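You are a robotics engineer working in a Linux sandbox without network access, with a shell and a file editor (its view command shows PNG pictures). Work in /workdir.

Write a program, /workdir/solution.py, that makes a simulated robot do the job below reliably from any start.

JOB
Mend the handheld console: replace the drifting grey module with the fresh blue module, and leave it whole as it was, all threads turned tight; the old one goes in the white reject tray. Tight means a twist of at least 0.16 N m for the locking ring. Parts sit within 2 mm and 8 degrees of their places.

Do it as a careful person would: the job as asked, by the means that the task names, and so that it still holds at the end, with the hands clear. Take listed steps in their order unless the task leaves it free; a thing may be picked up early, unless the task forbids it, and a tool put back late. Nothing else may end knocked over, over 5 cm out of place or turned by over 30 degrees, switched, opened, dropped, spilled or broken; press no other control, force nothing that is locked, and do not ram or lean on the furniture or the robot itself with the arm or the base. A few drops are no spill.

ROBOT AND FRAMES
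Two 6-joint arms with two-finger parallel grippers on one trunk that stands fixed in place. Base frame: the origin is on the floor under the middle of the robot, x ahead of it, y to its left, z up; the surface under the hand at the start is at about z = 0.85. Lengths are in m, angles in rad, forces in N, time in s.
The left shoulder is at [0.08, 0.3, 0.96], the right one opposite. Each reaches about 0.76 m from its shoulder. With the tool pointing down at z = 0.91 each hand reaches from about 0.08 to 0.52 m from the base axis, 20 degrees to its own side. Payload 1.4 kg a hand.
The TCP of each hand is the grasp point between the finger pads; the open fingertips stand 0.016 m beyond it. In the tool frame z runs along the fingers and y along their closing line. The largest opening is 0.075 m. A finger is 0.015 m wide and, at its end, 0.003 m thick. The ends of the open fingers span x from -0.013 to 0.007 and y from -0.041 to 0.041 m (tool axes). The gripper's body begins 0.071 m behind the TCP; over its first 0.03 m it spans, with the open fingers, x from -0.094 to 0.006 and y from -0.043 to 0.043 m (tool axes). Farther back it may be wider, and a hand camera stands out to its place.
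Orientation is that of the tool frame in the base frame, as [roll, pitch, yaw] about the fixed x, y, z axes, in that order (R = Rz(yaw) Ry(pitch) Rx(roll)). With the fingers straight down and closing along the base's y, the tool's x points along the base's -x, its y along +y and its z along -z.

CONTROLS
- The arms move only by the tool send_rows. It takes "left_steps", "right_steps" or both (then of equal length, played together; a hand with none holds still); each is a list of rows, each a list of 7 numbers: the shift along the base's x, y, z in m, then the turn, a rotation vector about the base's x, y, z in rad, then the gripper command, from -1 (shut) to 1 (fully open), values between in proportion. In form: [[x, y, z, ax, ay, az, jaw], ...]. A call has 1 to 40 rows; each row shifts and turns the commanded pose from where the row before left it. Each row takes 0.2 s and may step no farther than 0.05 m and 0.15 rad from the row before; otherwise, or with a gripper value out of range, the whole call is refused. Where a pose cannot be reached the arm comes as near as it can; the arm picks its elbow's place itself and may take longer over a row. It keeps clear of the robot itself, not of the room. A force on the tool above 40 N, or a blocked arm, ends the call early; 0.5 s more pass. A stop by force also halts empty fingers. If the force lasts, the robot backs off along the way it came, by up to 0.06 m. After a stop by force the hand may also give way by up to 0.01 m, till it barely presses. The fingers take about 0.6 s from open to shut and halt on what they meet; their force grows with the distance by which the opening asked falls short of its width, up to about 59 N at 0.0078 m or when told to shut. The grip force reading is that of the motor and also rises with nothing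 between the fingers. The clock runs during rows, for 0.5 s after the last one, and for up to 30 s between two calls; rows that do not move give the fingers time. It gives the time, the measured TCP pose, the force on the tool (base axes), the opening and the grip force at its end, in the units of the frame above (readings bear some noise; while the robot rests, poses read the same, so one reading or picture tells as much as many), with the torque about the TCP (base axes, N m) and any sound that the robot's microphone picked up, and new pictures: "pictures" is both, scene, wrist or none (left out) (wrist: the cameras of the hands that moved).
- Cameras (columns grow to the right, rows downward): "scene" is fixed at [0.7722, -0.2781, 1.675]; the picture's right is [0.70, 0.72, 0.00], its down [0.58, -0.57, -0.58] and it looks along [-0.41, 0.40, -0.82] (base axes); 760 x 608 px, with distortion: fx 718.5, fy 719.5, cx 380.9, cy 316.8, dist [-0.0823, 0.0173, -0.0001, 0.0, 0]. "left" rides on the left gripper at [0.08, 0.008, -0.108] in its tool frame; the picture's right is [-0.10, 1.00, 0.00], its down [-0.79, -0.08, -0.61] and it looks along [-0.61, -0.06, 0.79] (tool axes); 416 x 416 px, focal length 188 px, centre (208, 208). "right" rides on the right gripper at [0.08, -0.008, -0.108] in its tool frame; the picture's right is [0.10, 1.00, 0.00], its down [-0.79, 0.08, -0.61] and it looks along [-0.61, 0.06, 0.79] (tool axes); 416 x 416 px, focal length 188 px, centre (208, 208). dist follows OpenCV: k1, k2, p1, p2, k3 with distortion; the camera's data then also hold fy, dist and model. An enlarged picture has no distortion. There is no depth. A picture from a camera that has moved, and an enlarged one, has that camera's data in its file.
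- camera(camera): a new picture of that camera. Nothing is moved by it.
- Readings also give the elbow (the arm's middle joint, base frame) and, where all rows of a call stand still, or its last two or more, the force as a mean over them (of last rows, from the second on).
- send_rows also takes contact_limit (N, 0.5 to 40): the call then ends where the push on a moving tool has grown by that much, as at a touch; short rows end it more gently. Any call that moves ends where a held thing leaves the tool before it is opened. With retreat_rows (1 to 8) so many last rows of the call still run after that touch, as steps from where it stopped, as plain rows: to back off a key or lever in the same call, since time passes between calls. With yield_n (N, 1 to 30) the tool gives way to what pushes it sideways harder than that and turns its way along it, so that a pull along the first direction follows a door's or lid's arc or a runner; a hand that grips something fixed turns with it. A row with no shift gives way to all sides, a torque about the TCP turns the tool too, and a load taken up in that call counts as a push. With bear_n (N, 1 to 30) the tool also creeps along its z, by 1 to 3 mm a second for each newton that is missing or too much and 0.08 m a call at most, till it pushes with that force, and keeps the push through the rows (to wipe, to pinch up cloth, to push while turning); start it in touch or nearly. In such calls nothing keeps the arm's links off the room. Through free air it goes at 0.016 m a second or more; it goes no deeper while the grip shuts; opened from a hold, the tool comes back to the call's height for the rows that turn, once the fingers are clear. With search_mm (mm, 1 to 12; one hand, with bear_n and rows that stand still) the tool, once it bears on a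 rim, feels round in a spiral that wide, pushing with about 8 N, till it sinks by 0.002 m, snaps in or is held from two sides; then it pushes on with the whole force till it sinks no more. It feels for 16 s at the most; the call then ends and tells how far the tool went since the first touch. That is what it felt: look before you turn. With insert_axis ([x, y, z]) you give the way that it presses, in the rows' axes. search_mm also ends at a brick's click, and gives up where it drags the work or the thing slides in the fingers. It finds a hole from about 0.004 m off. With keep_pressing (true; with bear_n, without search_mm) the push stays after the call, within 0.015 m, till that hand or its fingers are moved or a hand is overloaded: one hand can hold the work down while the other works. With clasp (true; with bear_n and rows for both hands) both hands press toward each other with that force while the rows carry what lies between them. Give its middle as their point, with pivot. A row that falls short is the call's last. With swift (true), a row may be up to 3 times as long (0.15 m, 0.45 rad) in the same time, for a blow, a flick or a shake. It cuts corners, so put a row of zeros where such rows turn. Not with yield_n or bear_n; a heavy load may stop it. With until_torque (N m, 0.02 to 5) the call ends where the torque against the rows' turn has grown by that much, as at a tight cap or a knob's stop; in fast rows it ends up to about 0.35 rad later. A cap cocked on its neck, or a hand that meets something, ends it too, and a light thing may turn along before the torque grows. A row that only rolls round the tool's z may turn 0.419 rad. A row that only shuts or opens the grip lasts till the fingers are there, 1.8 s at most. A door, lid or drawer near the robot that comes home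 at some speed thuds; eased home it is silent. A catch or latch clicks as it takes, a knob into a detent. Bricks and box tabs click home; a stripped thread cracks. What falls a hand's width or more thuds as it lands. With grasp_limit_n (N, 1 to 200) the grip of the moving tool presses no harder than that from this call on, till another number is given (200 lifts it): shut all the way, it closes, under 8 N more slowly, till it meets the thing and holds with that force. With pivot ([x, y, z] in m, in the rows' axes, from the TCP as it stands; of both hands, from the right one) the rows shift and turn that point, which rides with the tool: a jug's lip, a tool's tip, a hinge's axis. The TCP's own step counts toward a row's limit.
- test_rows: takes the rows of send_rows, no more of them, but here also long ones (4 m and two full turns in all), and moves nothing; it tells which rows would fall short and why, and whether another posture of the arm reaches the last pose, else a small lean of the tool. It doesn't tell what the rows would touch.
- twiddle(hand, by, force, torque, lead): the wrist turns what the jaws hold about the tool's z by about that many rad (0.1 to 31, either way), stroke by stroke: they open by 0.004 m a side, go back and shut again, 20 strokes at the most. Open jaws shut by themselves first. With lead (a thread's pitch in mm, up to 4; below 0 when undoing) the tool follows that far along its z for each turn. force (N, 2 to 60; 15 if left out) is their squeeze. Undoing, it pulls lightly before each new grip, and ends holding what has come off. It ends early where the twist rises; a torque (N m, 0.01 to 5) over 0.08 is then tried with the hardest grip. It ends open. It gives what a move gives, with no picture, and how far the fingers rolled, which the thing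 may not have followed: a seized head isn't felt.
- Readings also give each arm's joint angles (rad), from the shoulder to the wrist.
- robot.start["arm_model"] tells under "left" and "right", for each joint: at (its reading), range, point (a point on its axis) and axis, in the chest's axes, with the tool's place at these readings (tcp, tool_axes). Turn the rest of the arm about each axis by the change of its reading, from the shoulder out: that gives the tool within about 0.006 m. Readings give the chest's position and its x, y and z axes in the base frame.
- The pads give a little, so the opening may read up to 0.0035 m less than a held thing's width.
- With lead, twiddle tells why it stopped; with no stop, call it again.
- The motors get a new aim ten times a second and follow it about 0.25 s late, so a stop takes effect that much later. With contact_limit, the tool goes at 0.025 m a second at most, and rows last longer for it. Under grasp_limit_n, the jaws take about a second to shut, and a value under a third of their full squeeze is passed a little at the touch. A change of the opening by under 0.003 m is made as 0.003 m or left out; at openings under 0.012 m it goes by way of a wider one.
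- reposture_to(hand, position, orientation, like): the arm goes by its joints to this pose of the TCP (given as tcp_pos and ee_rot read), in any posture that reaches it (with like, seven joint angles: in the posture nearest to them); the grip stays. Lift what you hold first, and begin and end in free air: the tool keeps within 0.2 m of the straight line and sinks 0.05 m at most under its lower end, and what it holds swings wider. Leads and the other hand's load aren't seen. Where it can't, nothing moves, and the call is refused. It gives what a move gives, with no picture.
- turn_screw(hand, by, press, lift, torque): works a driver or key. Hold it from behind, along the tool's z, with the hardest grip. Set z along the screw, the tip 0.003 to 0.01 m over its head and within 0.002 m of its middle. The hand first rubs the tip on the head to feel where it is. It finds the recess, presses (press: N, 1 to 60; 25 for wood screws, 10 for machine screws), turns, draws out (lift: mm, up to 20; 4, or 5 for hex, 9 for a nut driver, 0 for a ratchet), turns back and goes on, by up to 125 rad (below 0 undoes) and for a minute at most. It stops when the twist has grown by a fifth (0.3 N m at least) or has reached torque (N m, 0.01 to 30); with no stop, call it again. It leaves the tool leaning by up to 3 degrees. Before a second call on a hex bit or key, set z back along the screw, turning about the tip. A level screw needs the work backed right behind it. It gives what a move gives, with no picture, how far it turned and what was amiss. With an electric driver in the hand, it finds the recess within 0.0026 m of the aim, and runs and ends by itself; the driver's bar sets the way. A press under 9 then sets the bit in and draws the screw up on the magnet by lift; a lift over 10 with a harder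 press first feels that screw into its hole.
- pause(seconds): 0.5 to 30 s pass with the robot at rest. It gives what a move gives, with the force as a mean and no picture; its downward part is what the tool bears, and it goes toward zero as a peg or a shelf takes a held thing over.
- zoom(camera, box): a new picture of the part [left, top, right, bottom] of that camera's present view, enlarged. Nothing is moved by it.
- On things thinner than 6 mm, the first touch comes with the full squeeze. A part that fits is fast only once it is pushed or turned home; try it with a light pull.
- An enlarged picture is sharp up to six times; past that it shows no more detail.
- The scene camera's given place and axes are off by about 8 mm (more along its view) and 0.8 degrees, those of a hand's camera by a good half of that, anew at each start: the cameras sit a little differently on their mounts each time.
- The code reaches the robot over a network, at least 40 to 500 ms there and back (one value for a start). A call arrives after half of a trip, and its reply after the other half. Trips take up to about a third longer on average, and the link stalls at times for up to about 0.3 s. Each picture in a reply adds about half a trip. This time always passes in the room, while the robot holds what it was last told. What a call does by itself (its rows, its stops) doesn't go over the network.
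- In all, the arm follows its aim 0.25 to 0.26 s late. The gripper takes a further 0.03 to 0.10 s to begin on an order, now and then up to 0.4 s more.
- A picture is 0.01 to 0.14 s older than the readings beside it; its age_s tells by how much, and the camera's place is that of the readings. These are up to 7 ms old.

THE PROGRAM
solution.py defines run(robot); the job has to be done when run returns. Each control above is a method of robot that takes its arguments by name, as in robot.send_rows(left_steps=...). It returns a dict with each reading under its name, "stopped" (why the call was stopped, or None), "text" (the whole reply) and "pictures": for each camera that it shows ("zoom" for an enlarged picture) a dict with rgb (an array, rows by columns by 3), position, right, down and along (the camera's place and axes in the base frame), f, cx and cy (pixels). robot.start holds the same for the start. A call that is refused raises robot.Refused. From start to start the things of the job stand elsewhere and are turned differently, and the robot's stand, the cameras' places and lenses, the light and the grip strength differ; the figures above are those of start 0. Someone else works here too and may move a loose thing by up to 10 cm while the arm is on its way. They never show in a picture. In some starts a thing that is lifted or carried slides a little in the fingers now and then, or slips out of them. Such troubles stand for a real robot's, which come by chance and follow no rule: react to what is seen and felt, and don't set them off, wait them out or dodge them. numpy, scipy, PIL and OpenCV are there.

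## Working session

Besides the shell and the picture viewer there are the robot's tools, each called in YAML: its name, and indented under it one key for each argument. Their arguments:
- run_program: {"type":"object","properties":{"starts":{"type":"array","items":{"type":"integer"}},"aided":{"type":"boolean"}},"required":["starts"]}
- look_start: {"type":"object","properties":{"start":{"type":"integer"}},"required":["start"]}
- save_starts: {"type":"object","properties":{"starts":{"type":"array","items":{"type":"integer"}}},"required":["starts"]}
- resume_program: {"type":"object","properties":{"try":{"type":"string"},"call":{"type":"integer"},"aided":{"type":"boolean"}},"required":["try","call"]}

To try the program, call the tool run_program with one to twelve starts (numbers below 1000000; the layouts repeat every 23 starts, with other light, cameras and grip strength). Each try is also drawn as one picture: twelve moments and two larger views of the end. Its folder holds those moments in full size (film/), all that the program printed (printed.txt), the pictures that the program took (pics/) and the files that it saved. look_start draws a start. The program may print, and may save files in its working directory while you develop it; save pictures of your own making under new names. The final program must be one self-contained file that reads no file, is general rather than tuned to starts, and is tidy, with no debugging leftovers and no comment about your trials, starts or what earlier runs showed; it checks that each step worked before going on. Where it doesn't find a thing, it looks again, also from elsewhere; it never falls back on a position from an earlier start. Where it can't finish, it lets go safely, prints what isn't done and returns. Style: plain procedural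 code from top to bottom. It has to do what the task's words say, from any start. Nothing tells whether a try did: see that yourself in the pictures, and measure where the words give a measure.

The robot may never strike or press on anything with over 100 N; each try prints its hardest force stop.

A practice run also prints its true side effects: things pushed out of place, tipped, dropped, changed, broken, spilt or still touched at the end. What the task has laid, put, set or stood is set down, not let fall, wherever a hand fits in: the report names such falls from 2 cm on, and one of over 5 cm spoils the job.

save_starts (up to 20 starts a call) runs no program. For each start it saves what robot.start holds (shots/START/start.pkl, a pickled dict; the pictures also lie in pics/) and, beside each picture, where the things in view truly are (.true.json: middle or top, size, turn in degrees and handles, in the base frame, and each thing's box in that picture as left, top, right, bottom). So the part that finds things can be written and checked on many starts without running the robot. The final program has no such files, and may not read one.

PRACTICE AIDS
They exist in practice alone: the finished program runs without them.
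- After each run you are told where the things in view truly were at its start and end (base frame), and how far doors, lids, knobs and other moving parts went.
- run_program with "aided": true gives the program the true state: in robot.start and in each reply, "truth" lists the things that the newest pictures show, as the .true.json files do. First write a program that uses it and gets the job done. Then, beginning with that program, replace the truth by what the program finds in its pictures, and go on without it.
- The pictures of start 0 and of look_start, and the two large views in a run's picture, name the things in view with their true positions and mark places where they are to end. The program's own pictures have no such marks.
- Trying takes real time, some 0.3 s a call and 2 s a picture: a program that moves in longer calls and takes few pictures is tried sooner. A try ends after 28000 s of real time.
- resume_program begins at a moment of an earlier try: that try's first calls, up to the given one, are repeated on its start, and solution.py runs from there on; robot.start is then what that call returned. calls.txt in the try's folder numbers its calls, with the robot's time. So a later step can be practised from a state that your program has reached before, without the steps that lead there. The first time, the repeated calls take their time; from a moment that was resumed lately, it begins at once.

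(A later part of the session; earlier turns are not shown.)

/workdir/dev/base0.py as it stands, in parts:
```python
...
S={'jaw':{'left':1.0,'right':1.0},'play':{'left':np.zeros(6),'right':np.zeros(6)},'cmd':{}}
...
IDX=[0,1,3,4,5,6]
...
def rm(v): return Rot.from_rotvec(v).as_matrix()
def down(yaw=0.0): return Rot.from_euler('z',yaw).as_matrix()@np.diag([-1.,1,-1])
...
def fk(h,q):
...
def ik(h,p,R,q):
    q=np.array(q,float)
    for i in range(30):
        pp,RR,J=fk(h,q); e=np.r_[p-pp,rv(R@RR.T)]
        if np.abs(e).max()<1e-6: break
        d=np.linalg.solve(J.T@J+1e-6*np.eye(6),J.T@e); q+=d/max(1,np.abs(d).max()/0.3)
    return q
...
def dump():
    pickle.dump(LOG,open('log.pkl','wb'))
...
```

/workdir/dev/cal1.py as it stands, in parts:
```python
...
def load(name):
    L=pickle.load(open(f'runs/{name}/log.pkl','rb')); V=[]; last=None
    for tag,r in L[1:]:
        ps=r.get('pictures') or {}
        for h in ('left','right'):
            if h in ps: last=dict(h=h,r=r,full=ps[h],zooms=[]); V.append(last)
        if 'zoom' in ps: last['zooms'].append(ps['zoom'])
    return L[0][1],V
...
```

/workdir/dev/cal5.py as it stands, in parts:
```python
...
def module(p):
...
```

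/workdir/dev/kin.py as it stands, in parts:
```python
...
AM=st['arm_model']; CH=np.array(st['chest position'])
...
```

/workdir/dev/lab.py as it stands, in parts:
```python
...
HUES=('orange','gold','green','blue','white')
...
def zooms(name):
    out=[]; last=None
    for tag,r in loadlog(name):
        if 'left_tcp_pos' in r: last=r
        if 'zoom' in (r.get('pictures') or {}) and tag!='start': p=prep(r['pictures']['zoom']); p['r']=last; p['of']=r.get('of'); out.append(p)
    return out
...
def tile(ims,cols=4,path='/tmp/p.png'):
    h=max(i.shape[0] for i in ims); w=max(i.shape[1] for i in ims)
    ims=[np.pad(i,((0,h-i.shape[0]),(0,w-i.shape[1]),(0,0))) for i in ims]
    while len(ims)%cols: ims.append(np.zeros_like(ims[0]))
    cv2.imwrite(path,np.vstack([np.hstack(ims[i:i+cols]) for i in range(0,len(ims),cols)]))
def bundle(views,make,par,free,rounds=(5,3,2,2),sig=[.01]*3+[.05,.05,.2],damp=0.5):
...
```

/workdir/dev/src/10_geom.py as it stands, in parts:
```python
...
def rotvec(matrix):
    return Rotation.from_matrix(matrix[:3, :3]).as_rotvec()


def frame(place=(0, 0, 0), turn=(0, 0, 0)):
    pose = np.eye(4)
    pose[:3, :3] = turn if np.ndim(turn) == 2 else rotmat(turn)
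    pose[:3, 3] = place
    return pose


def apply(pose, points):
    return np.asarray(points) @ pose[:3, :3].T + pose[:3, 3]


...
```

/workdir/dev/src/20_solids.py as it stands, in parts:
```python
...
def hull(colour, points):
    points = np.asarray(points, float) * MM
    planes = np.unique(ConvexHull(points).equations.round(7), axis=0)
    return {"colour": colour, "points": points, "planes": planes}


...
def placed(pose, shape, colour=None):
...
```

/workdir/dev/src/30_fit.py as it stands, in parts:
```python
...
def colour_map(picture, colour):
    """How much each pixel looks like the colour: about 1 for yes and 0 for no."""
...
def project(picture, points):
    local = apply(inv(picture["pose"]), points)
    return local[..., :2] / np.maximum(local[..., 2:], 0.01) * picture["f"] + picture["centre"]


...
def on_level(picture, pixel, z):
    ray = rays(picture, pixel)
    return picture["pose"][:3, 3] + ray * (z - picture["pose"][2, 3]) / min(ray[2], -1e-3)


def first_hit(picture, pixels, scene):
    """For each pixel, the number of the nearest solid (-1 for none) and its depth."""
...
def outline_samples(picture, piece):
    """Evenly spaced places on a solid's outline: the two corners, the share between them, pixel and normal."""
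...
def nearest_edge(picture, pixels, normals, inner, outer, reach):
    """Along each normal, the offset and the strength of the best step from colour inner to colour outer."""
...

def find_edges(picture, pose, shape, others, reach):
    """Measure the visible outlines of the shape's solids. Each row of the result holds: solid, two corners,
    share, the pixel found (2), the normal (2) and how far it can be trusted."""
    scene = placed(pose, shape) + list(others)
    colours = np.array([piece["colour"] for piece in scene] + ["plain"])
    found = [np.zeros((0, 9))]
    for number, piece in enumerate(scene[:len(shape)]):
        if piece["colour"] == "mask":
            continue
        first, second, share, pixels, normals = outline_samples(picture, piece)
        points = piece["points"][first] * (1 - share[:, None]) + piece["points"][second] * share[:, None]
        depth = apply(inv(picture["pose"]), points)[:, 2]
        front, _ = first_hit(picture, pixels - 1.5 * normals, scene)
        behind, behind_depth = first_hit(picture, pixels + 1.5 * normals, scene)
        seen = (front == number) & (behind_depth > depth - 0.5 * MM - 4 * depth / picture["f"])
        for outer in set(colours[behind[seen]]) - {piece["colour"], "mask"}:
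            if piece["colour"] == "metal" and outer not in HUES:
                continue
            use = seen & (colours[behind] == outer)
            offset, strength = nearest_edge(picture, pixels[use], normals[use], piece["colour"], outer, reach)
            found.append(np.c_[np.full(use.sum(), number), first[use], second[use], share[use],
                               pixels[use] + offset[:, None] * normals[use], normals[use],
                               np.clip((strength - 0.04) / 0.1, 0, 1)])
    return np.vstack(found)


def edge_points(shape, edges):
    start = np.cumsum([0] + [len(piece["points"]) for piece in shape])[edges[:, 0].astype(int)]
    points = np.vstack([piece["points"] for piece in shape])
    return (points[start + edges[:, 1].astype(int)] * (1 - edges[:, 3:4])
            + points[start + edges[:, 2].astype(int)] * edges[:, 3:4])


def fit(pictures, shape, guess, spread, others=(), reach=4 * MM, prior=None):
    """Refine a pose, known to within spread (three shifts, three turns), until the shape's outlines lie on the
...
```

```bash
cd /workdir
cat > dev/cal10.py <<'E'
exec(open('/workdir/dev/lab.py').read())
mounts=pickle.load(open('dev/mounts.pkl','rb')); mounts['018_start0']=mounts['014_start0']
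P0=dict(a0=-2,a1=2,t0=2,zm=4,b0=-9,b1=4,t1=6,zr=-40,c0=-30,c1=8,t2=25,oa=1,ob=3,oc=6,y=0)
def fingers(p,v):
    out=[]; h=v['w']*500
    for s in (1,-1):
        lv=lambda x0,x1,t,z,o:[(x0,s*(h+p['y']),z),(x1,s*(h+p['y']),z),(o,s*(h+t),z),((x0+x1)/2,s*(h+t),z)]
        a=lv(p['a0'],p['a1'],p['t0'],16,p['oa']); b=lv(p['b0'],p['b1'],p['t1'],p['zm'],p['ob']); c=lv(p['c0'],p['c1'],p['t2'],p['zr'],p['oc'])
        out+=[hull('dark',a+b),hull('dark',b+c)]
    return out
views=[]
for name in mounts:
    for pic in zooms(name)[-4:] if name[:3]=='018' else [p for p in zooms(name) if p['of']=='left' and p['f']>900]:
        pic['pose']=mounts[name]; w=pic['r']['left_gripper_width']
        print(name,w,pic['f'],pic['centre'])
        views.append(dict(pics=[pic],T=np.eye(4),w=w,sig=[.002]*3+[.004]*3))
pickle.dump(views,open('/tmp/fv.pkl','wb'))
def wire(v,par):
    im=v['pics'][0]['rgb'][:,:,::-1].copy(); im=cv2.convertScaleAbs(im,alpha=1.6)
    for s in placed(v['T'],fingers(par,v)):
        u=project(v['pics'][0],s['points']); cv2.polylines(im,[np.round(cv2.convexHull(u.astype(np.float32))*16-8).astype(np.int32)],True,(0,255,0),1,cv2.LINE_AA,4)
    return im
tile([wire(v,P0) for v in views[-4:]+views[4:6]+views[10:12]+views[16:18]+views[22:24]],4)
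E
python3 dev/cal10.py | tail -4
```

```text
018_start0 0.0747 557.6 [208.  216.9]
018_start0 0.0499 867.4 [208.  221.9]
018_start0 0.0248 867.4 [208.  221.9]
018_start0 0.0 867.4 [208.  221.9]
```

View /tmp/p.png

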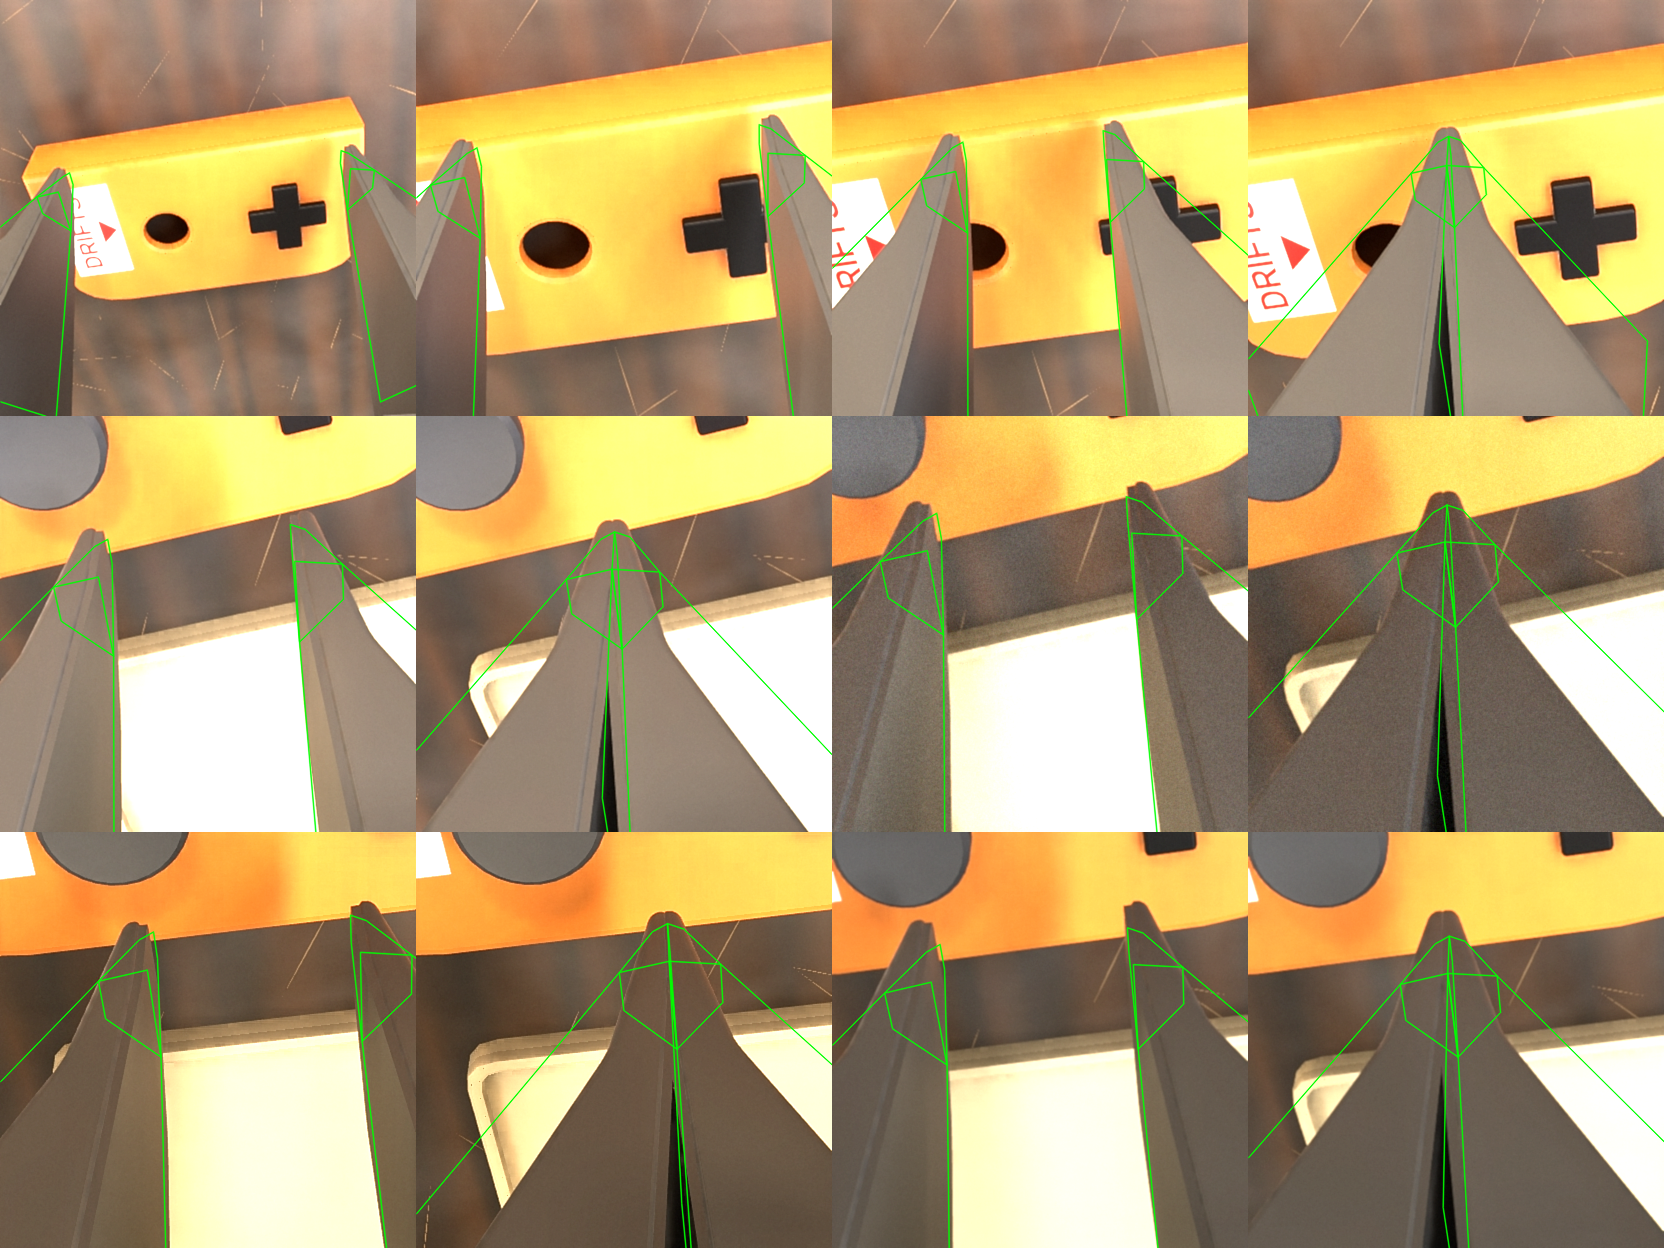

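```bash
cd /workdir; cat >> dev/cal10.py <<'E'
P0=dict(a0=-1,a1=4,t0=2,zm=-6,b0=-14,b1=5,t1=7,zr=-40,c0=-32,c1=8,t2=21,oa=3.7,ob=4,oc=6,y=0.2)
for v in views: v['sig']=[.001]*3+[.001]*3
par=bundle(views,fingers,P0,['a0','a1','t0','zm','b0','t1','c0','t2','oa','y'],rounds=(10,6,4,3,2),damp=2)
for v in views: print(v['w'],round(v['q'],2),(v['T'][:3,3]*1e3).round(1),end=' | ')
tile([wire(v,par) for v in views[-4:]+views[4:6]+views[10:12]],4)
E
python3 dev/cal10.py | tail -7
```

```text
rc 10 median|r| 1.08 q [0.06 0.12 0.15 0.4 ]
rc 6 median|r| 0.581 q [0.17 0.26 0.45 0.71]
rc 4 median|r| 0.422 q [0.16 0.41 0.59 0.91]
rc 3 median|r| 0.368 q [0.13 0.43 0.62 0.91]
rc 2 median|r| 0.321 q [0.14 0.43 0.62 0.9 ]
a0=-7.76(0.10) a1=3.73(0.08) t0=3.00(0.03) zm=-6.31(0.10) b0=-25.45(0.13) t1=7.16(0.04) c0=-33.03(0.51) t2=20.02(0.06) oa=4.19(0.07) y=0.26(0.02)
0.075 0.43 [ 0.3 -0.4 -0.2] | 0.075 0.6 [-0.4  0.3 -0.3] | 0.0499 0.63 [-0.  -0.3 -0.1] | 0.0499 0.71 [-0.1  0.1 -0.1] | 0.0251 0.75 [-0.4 -0.2  1. ] | 0.0 0.19 [-0.1  1.2  0.1] | 0.075 0.31 [-0.8 -0.5 -0.6] | 0.075 0.71 [-0.2  0.2 -0.2] | 0.0501 0.65 [ 0.1 -0.3 -0.3] | 0.0501 0.63 [-0.4  0.  -0.1] | 0.0249 0.75 [ 0.3 -0.2 -0.5] | 0.0 0.23 [-0.   1.4  0.1] | 0.075 0.46 [ 0.  -0.7 -0.5] | 0.075 0.77 [-0.2  0.5 -0.1] | 0.0499 0.59 [ 0.  -0.5 -0.3] | 0.0499 0.78 [-0.5  0.2 -0. ] | 0.0251 0.69 [ 0.  -0.2 -0.2] | 0.0 0.14 [-0.6  0.8 -0.3] | 0.075 0.2 [ 0.9 -0.3  0.5] | 0.075 0.62 [-0.1 -0.5  0.1] | 0.0501 0.43 [ 0.1 -0.3  0.1] | 0.0501 0.57 [ 0.9 -0.6  0.7] | 0.0249 0.74 [ 0.7 -0.5  1.7] | 0.0 0.75 [-1.5 -0.8 -1.4] | 0.0747 0.57 [ 0.8 -0.1 -1.7] | 0.0499 0.9 [ 0.3 -0.1 -1.1] | 0.0248 0.7 [-0.1 -0.1 -0.1] | 0.0 0.23 [-0.2  1.3 -0.1] | 
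```

View /tmp/p.png

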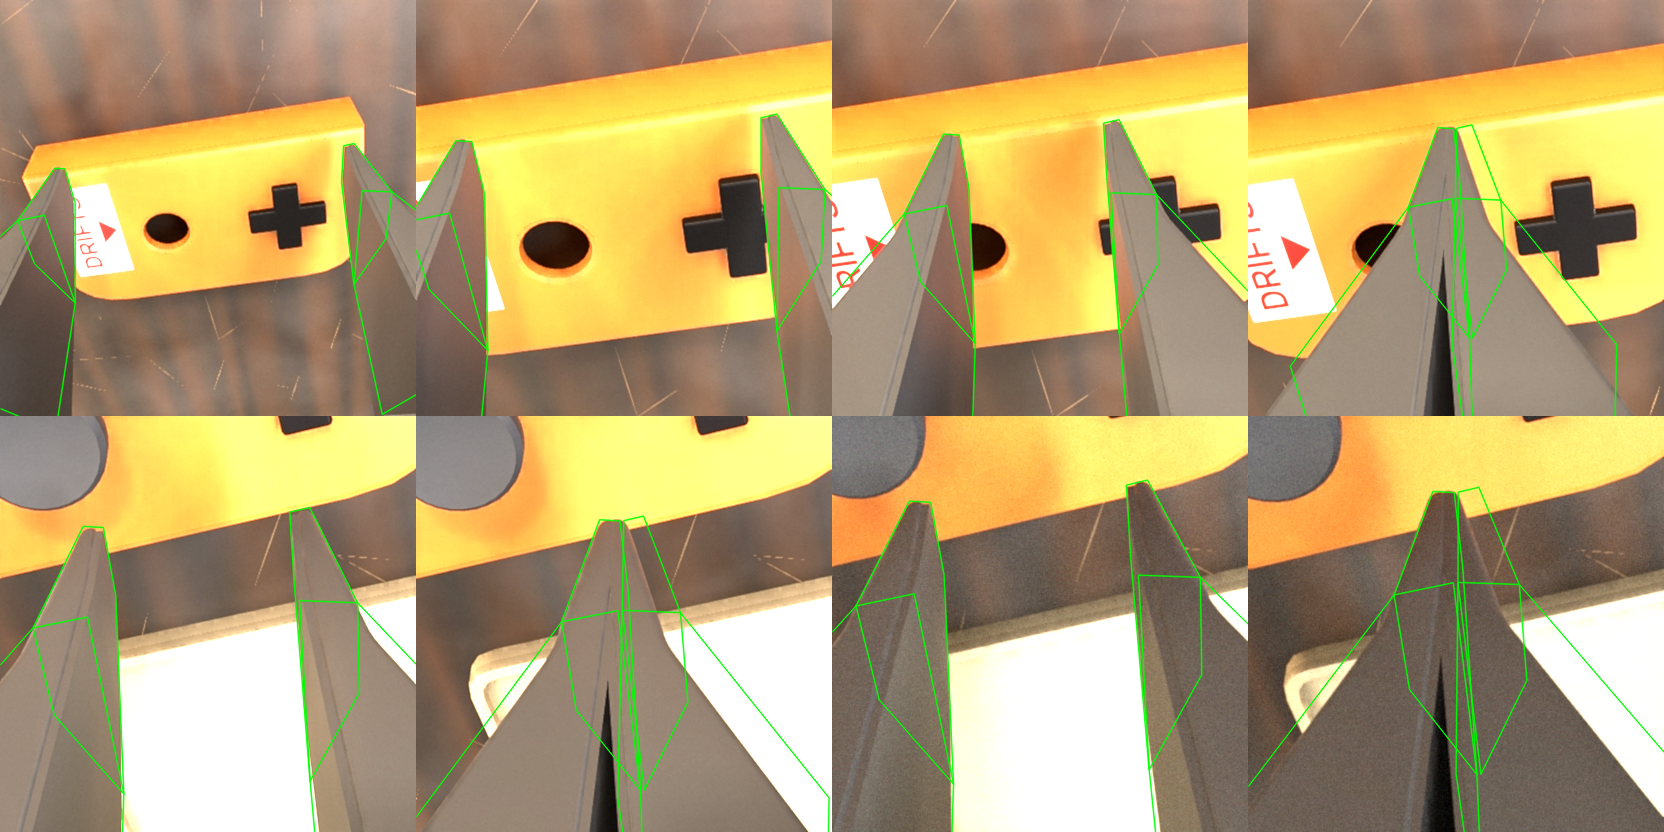

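```bash
cd /workdir
cat > dev/r1.py <<'E'
import sys; sys.path.insert(0,'dev')
from kin import *
print(np.array(AM['left']['range'])[IDX].T, np.array(AM['left']['point'])[IDX], np.array(AM['left']['axis'])[IDX],AM['left']['tcp'])
exec(open('dev/base0.py').read()); S['AM']=AM; S['CH']=CH
def q_for(tip,yaw,lean):
    R=down(yaw)@rm([0,-lean,0]); p=np.array(tip)-R@[-.002,0,.016]; az=np.arctan2(p[1]-.3,p[0]-.08)
    q=ik('left',p,R,[-az,0.7,1.0,1.3,1.57,yaw-az]); pp,RR,_=fk('left',q)
    return q if np.linalg.norm(pp-p)<1e-4 and q[2]>0.15 else np.full(6,9.)
print(q_for([0.43,0.11,0.87],0,0.2))
for tip in ([.432,.061],[.482,.061],[.482,.111],[.432,.211],[.482,.211],[.56,.21],[.33,-.135],[.517,.078]):
  for z in (0.87,0.915):
    print(tip,z,' | '.join(' '.join('%.2f'%q_for(tip+[z],np.radians(y),np.radians(l))[3] for y in (-120,-80,-30,0,40,80)) for l in (8,14,22)))
for tip in ([.41,-.235],[.46,-.235],[.46,-.185],[.445,-.215],[.41,-.185]):
    y=np.arctan2(tip[1]-.3,tip[0]-.08)
    print(tip,[ (l,q_for(tip+[0.865],y,np.radians(l))[2:4].round(2).tolist(),q_for(tip+[0.89],y,np.radians(l))[3].round(2).tolist()) for l in (20,25,30,35,40)])
E
python3 dev/r1.py
```

```text
[[-2.5831 -1.5359  0.0349 -1.5359  0.0349 -2.0595]
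 [ 3.0194  2.0595  3.0543  1.5359  3.1067  2.0595]] [[ 0.06    0.3    -0.0409]
 [ 0.08    0.3     0.    ]
 [ 0.1984  0.3002  0.236 ]
 [ 0.4407  0.3006  0.166 ]
 [ 0.4805  0.3006  0.0921]
 [ 0.4411  0.3009  0.0567]] [[ 0.      0.     -1.    ]
 [-0.0015  1.      0.    ]
 [-0.0015  1.      0.    ]
 [-0.0015  1.      0.    ]
 [ 1.      0.0015  0.0039]
 [-0.0039 -0.0078  1.    ]] [0.3977, 0.302, -0.0745]
[0.469  0.5616 1.4631 0.9379 1.6606 0.461 ]
[0.432, 0.061] 0.87 1.20 1.12 1.09 1.11 1.17 1.25 | 1.20 1.00 0.90 0.95 1.12 1.34 | 1.21 0.85 0.66 0.75 1.07 1.47
[0.432, 0.061] 0.915 1.37 1.30 1.26 1.28 1.34 1.43 | 1.38 1.17 1.07 1.12 1.29 1.52 | 1.39 1.01 0.83 0.92 1.24 1.66
[0.482, 0.061] 0.87 1.39 1.32 1.28 1.30 1.35 1.42 | 1.40 1.16 1.04 1.08 1.26 1.52 | 1.43 0.98 0.76 0.84 1.17 1.75
[0.482, 0.061] 0.915 1.64 1.62 9.00 9.00 1.62 1.66 | 1.66 1.36 1.22 1.27 1.48 9.00 | 1.71 1.16 0.93 1.01 1.36 9.00
[0.482, 0.111] 0.87 1.29 1.21 1.16 1.17 1.23 1.31 | 1.32 1.10 0.96 0.99 1.14 1.37 | 1.38 0.96 0.71 0.76 1.04 1.47
[0.482, 0.111] 0.915 1.48 1.40 1.36 1.37 1.42 1.49 | 1.51 1.28 1.13 1.16 1.32 1.56 | 1.58 1.13 0.87 0.92 1.21 1.69
[0.432, 0.211] 0.87 1.10 1.01 0.94 0.94 0.99 1.07 | 1.16 0.96 0.80 0.79 0.90 1.09 | 1.24 0.89 0.60 0.59 0.79 1.13
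[0.432, 0.211] 0.915 1.27 1.18 1.11 1.11 1.15 1.24 | 1.32 1.13 0.96 0.96 1.07 1.26 | 1.41 1.06 0.77 0.76 0.96 1.30
[0.482, 0.211] 0.87 1.21 1.13 1.06 1.06 1.10 1.18 | 1.28 1.07 0.89 0.88 0.99 1.19 | 1.38 1.00 0.67 0.66 0.86 1.23
[0.482, 0.211] 0.915 1.38 1.30 1.23 1.23 1.27 1.35 | 1.45 1.24 1.06 1.05 1.16 1.37 | 1.56 1.16 0.84 0.82 1.02 1.40
[0.56, 0.21] 0.87 1.64 9.00 9.00 9.00 9.00 9.00 | 9.00 1.43 1.17 1.15 1.29 9.00 | 9.00 1.29 0.87 0.84 1.07 9.00
[0.56, 0.21] 0.915 9.00 9.00 9.00 9.00 9.00 9.00 | 9.00 9.00 1.45 1.42 9.00 9.00 | 9.00 1.62 1.04 1.01 1.27 9.00
[0.33, -0.135] 0.87 9.00 9.00 9.00 9.00 9.00 9.00 | 1.41 1.20 1.22 1.38 9.00 9.00 | 1.22 0.89 0.92 1.17 9.00 9.00
[0.33, -0.135] 0.915 9.00 9.00 9.00 9.00 9.00 9.00 | 9.00 9.00 9.00 9.00 9.00 9.00 | 1.47 1.07 1.10 1.40 9.00 9.00
[0.517, 0.078] 0.87 9.00 9.00 9.00 9.00 9.00 1.64 | 9.00 1.32 1.15 1.19 1.40 9.00 | 9.00 1.11 0.83 0.89 1.24 9.00
[0.517, 0.078] 0.915 9.00 9.00 9.00 9.00 9.00 9.00 | 9.00 9.00 1.41 1.48 9.00 9.00 | 9.00 1.31 1.01 1.07 1.49 9.00
[0.41, -0.235] [(20, [9.0, 9.0], 9.0), (25, [9.0, 9.0], 9.0), (30, [9.0, 9.0], 9.0), (35, [9.0, 9.0], 9.0), (40, [0.69, 0.66], 0.78)]
[0.46, -0.235] [(20, [9.0, 9.0], 9.0), (25, [9.0, 9.0], 9.0), (30, [9.0, 9.0], 9.0), (35, [9.0, 9.0], 9.0), (40, [9.0, 9.0], 9.0)]
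[0.46, -0.185] [(20, [9.0, 9.0], 9.0), (25, [9.0, 9.0], 9.0), (30, [9.0, 9.0], 9.0), (35, [0.37, 0.93], 9.0), (40, [0.84, 0.59], 0.69)]
[0.445, -0.215] [(20, [9.0, 9.0], 9.0), (25, [9.0, 9.0], 9.0), (30, [9.0, 9.0], 9.0), (35, [9.0, 9.0], 9.0), (40, [0.62, 0.69], 0.84)]
[0.41, -0.185] [(20, [9.0, 9.0], 9.0), (25, [9.0, 9.0], 9.0), (30, [0.59, 0.92], 1.13), (35, [0.93, 0.66], 0.75), (40, [1.15, 0.45], 0.53)]
```

```bash
cd /workdir
python3 - <<'E'
s=open('dev/src/30_fit.py').read()
a=s.index('def find_edges'); b=s.index('def edge_points')
new='''def visible_outlines(picture, pose, shape, others):
    """The outlines of the shape's solids that the camera sees, grouped by the colours on their two sides. Each
    row of a group holds: solid, two corners, the share between them, pixel (2) and normal (2)."""
    scene = placed(pose, shape) + list(others)
    colours = np.array([piece["colour"] for piece in scene] + ["plain"])
    groups = []
    for number, piece in enumerate(scene[:len(shape)]):
        if piece["colour"] == "mask":
            continue
        first, second, share, pixels, normals = outline_samples(picture, piece)
        points = piece["points"][first] * (1 - share[:, None]) + piece["points"][second] * share[:, None]
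        depth = apply(inv(picture["pose"]), points)[:, 2]
        front, _ = first_hit(picture, pixels - normals, scene)
        behind, behind_depth = first_hit(picture, pixels + 1.5 * normals, scene)
        seen = (front == number) & (behind_depth > depth - 0.5 * MM - 4 * depth / picture["f"])
        rows = np.c_[np.full(len(first), number), first, second, share, pixels, normals]
        for outer in sorted(set(colours[behind[seen]]) - {piece["colour"], "mask"}):
            if piece["colour"] != "metal" or outer in HUES:
                groups.append((piece["colour"], outer, rows[seen & (colours[behind] == outer)]))
    return groups


def find_edges(picture, pose, shape, others, reach):
    """The rows of the visible outlines, with the pixel of the edge found and how far it can be trusted."""
    found = [np.zeros((0, 9))]
    for inner, outer, rows in visible_outlines(picture, pose, shape, others):
        offset, strength = nearest_edge(picture, rows[:, 4:6], rows[:, 6:8], inner, outer, reach)
        rows[:, 4:6] += offset[:, None] * rows[:, 6:8]
        found.append(np.c_[rows, np.clip((strength - 0.04) / 0.1, 0, 1)])
    return np.vstack(found)


'''
s=s[:a]+new+s[b:]
s+='''def edge_map(picture, inner, outer, octant):
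    """How much each pixel looks like an edge from colour inner to colour outer that faces the given way."""
    key = (inner, outer, octant) if inner in HUES or outer in HUES else ("any", octant % 8)
    if key not in picture:
        x, y = np.cos(octant * np.pi / 8), np.sin(octant * np.pi / 8)
        image = picture["smooth"] if key[0] == "any" else colour_map(picture, outer) - colour_map(picture, inner)
        slope_x, slope_y = (cv2.Sobel(image, cv2.CV_32F, i, 1 - i) / 4 for i in (1, 0))
        across, along = x * slope_x + y * slope_y, x * slope_y - y * slope_x
        if key[0] == "any":
            step = (norm(across, axis=2) - norm(along, axis=2)) / (image.mean(2) + 40)
        else:
            step = across - np.abs(along)
        value = step / (np.abs(step) + 0.15) * (step > 0.02)
        picture[key] = cv2.GaussianBlur(value.astype(np.float32), (0, 0), 0.7)
    return picture[key]


def slide(picture, pose, shape, others, span):
    """Shift a pose across the picture, by up to span, to where its outlines match best. Gives score and pose."""
    origin = project(picture, pose[:3, 3])
    pad = int(span * picture["f"] / norm(pose[:3, 3] - picture["pose"][:3, 3])) + 1
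    height, width = picture["smooth"].shape[:2]
    total, count = np.zeros((2 * pad + 1, 2 * pad + 1), np.float32), 8
    for inner, outer, rows in visible_outlines(picture, pose, shape, others):
        octants = np.round(np.arctan2(rows[:, 7], rows[:, 6]) * 8 / np.pi).astype(int) % 16
        for (x, y), octant in zip(rows[:, 4:6].astype(int), octants):
            left, right, top, low = max(x - pad, 0), min(x + pad + 1, width), max(y - pad, 0), min(y + pad + 1, height)
            total[top - y + pad:low - y + pad, left - x + pad:right - x + pad] += edge_map(
                picture, inner, outer, octant)[top:low, left:right]
        count += len(rows)
    row, column = np.unravel_index(total.argmax(), total.shape)
    place = on_level(picture, origin + [column - pad, row - pad], pose[2, 3])
    return total.max() / count, frame(place, pose[:3, :3])


def recognise(picture, shape, guesses, spread, others=(), span=15 * MM):
    """The best fit of a shape from several rough poses. Gives the pose and the share of outline that matches."""
    size = np.ptp(np.vstack([piece["points"] for piece in shape if piece["colour"] != "mask"]), axis=0).max()
    ratio = min(1.0, 64 * norm(guesses[0][:3, 3] - picture["pose"][:3, 3]) / (min(size, 0.06) * picture["f"]))
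    small = {"smooth": cv2.resize(picture["smooth"], None, fx=ratio, fy=ratio, interpolation=cv2.INTER_AREA),
             "pose": picture["pose"], "f": picture["f"] * ratio, "centre": picture["centre"] * ratio}
    ranked = sorted((slide(small, guess, shape, others, span) for guess in guesses), key=lambda x: -x[0])
    fits = []
    for _, pose in ranked[:4]:
        pose = slide(small, pose, shape, others, size / 8)[1]
        fits.append(fit([picture], shape, pose, spread, others, reach=min(size / 12, 5 * MM))[:2])
    return max(fits, key=lambda x: x[1])


'''
open('dev/src/30_fit.py','w').write(s)
E
cat > dev/cal11.py <<'E'
exec(open('/workdir/dev/lab.py').read())
exec(open('/workdir/dev/cal5.py').read().split('\n',1)[1].split("if __name__")[0])
import time
P0.update(x0=-10.5,x1=10.5,t=3.2,b=6.6,bz=14.1,pd=9.3,pz=13.6,pz0=3.9,sy=-11.6,sz=5.2,ks=3.3,kz=8.5,ky=-11.4,st=22)
sh=module(P0)
for name,c,yaw in (('017_start5',[0.453,0.316,0.85],-13.5),('017_start10',[0.448,0.319,0.854],-2.5)):
    for pic in zooms(name):
        t=time.time(); T,q=recognise(pic,sh,[frame(c,UP*a*DEG) for a in range(0,360,12)],[.005]*3+[.03,.03,.2],span=20*MM)
        print(round(q,2),T[:3,3],rotvec(T)/DEG,round(time.time()-t,2))
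ims=[]
for name in ('014_start0','014_start5'):
    for pic in zooms(name):
        if pic['of']=='right' and pic['f']<600: ims.append(pic['rgb'][:,:,::-1])
tile(ims[:4],4)
E
python3 dev/cal11.py
```

```text
0.83 [0.4473 0.3193 0.853 ] [  0.051   -0.866  -14.1601] 0.63
0.9 [0.4462 0.3191 0.8539] [ -0.3231  -1.884  -13.2685] 0.77
0.9 [0.4471 0.3126 0.8546] [ -0.2078  -1.6974 -14.0136] 0.75
0.94 [0.451  0.3219 0.8532] [ -0.5013  -1.1353 -13.8853] 0.77
0.89 [0.4542 0.3245 0.8516] [ -1.1948  -1.1152 -13.4601] 0.81
0.86 [0.4597 0.3229 0.8524] [ -0.8022  -2.0048 -13.4371] 0.77
0.86 [0.4624 0.3201 0.8499] [ -1.0001  -2.0474 -12.9575] 0.8
0.81 [0.4634 0.3144 0.8556] [ -0.9526  -1.328  -14.2753] 0.79
0.87 [0.4449 0.3161 0.8552] [-0.4953 -2.3424 -3.0156] 0.77
0.91 [0.4452 0.3192 0.8573] [ 0.1608 -2.5647 -2.2217] 0.74
0.87 [0.4487 0.3141 0.8583] [-0.1339 -2.4204 -2.6565] 0.77
0.93 [0.4442 0.3194 0.8539] [-0.7317 -2.4918 -2.7457] 0.79
0.89 [0.4451 0.3235 0.8523] [-1.7419 -2.3956 -2.65  ] 0.8
0.9 [0.4491 0.3253 0.8544] [-0.8028 -2.9247 -2.3649] 0.77
0.83 [0.4525 0.3233 0.8565] [-1.0859 -2.4908 -3.0498] 0.81
0.83 [0.453  0.321  0.8528] [-1.823  -2.1813 -2.3896] 0.76
```

View /tmp/p.png

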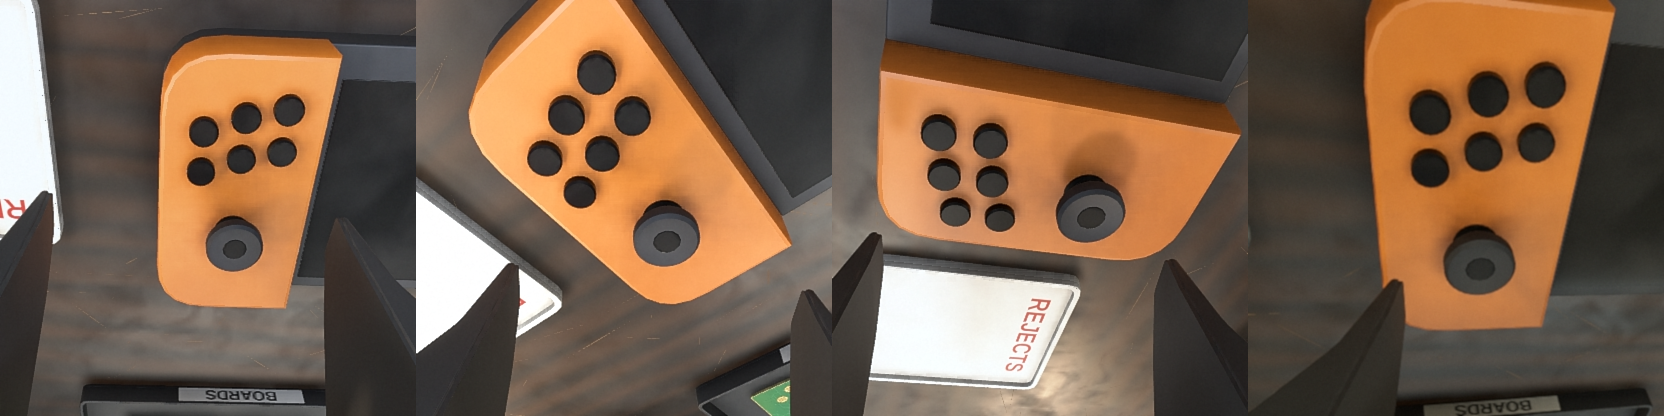

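```bash
cd /workdir; ls; ls dev dev/src
```

```text
dev
pics
runs
shots
solution.py
start0
dev:
a1.py
a3.py
a4.py
base0.py
base1.py
cal1.py
cal10.py
cal11.py
cal2.pkl
cal2.py
cal3.py
cal4.py
cal5.py
cal6.py
cal7.py
cal8.pkl
cal8.py
cal9.py
e1.py
e2.py
e3.py
e4.py
e5.py
e6.py
fit.py
kin.py
lab.py
mont.py
mounts.pkl
plot.py
r1.py
src
tab.py
vis0.py

dev/src:
10_geom.py
20_solids.py
30_fit.py
```

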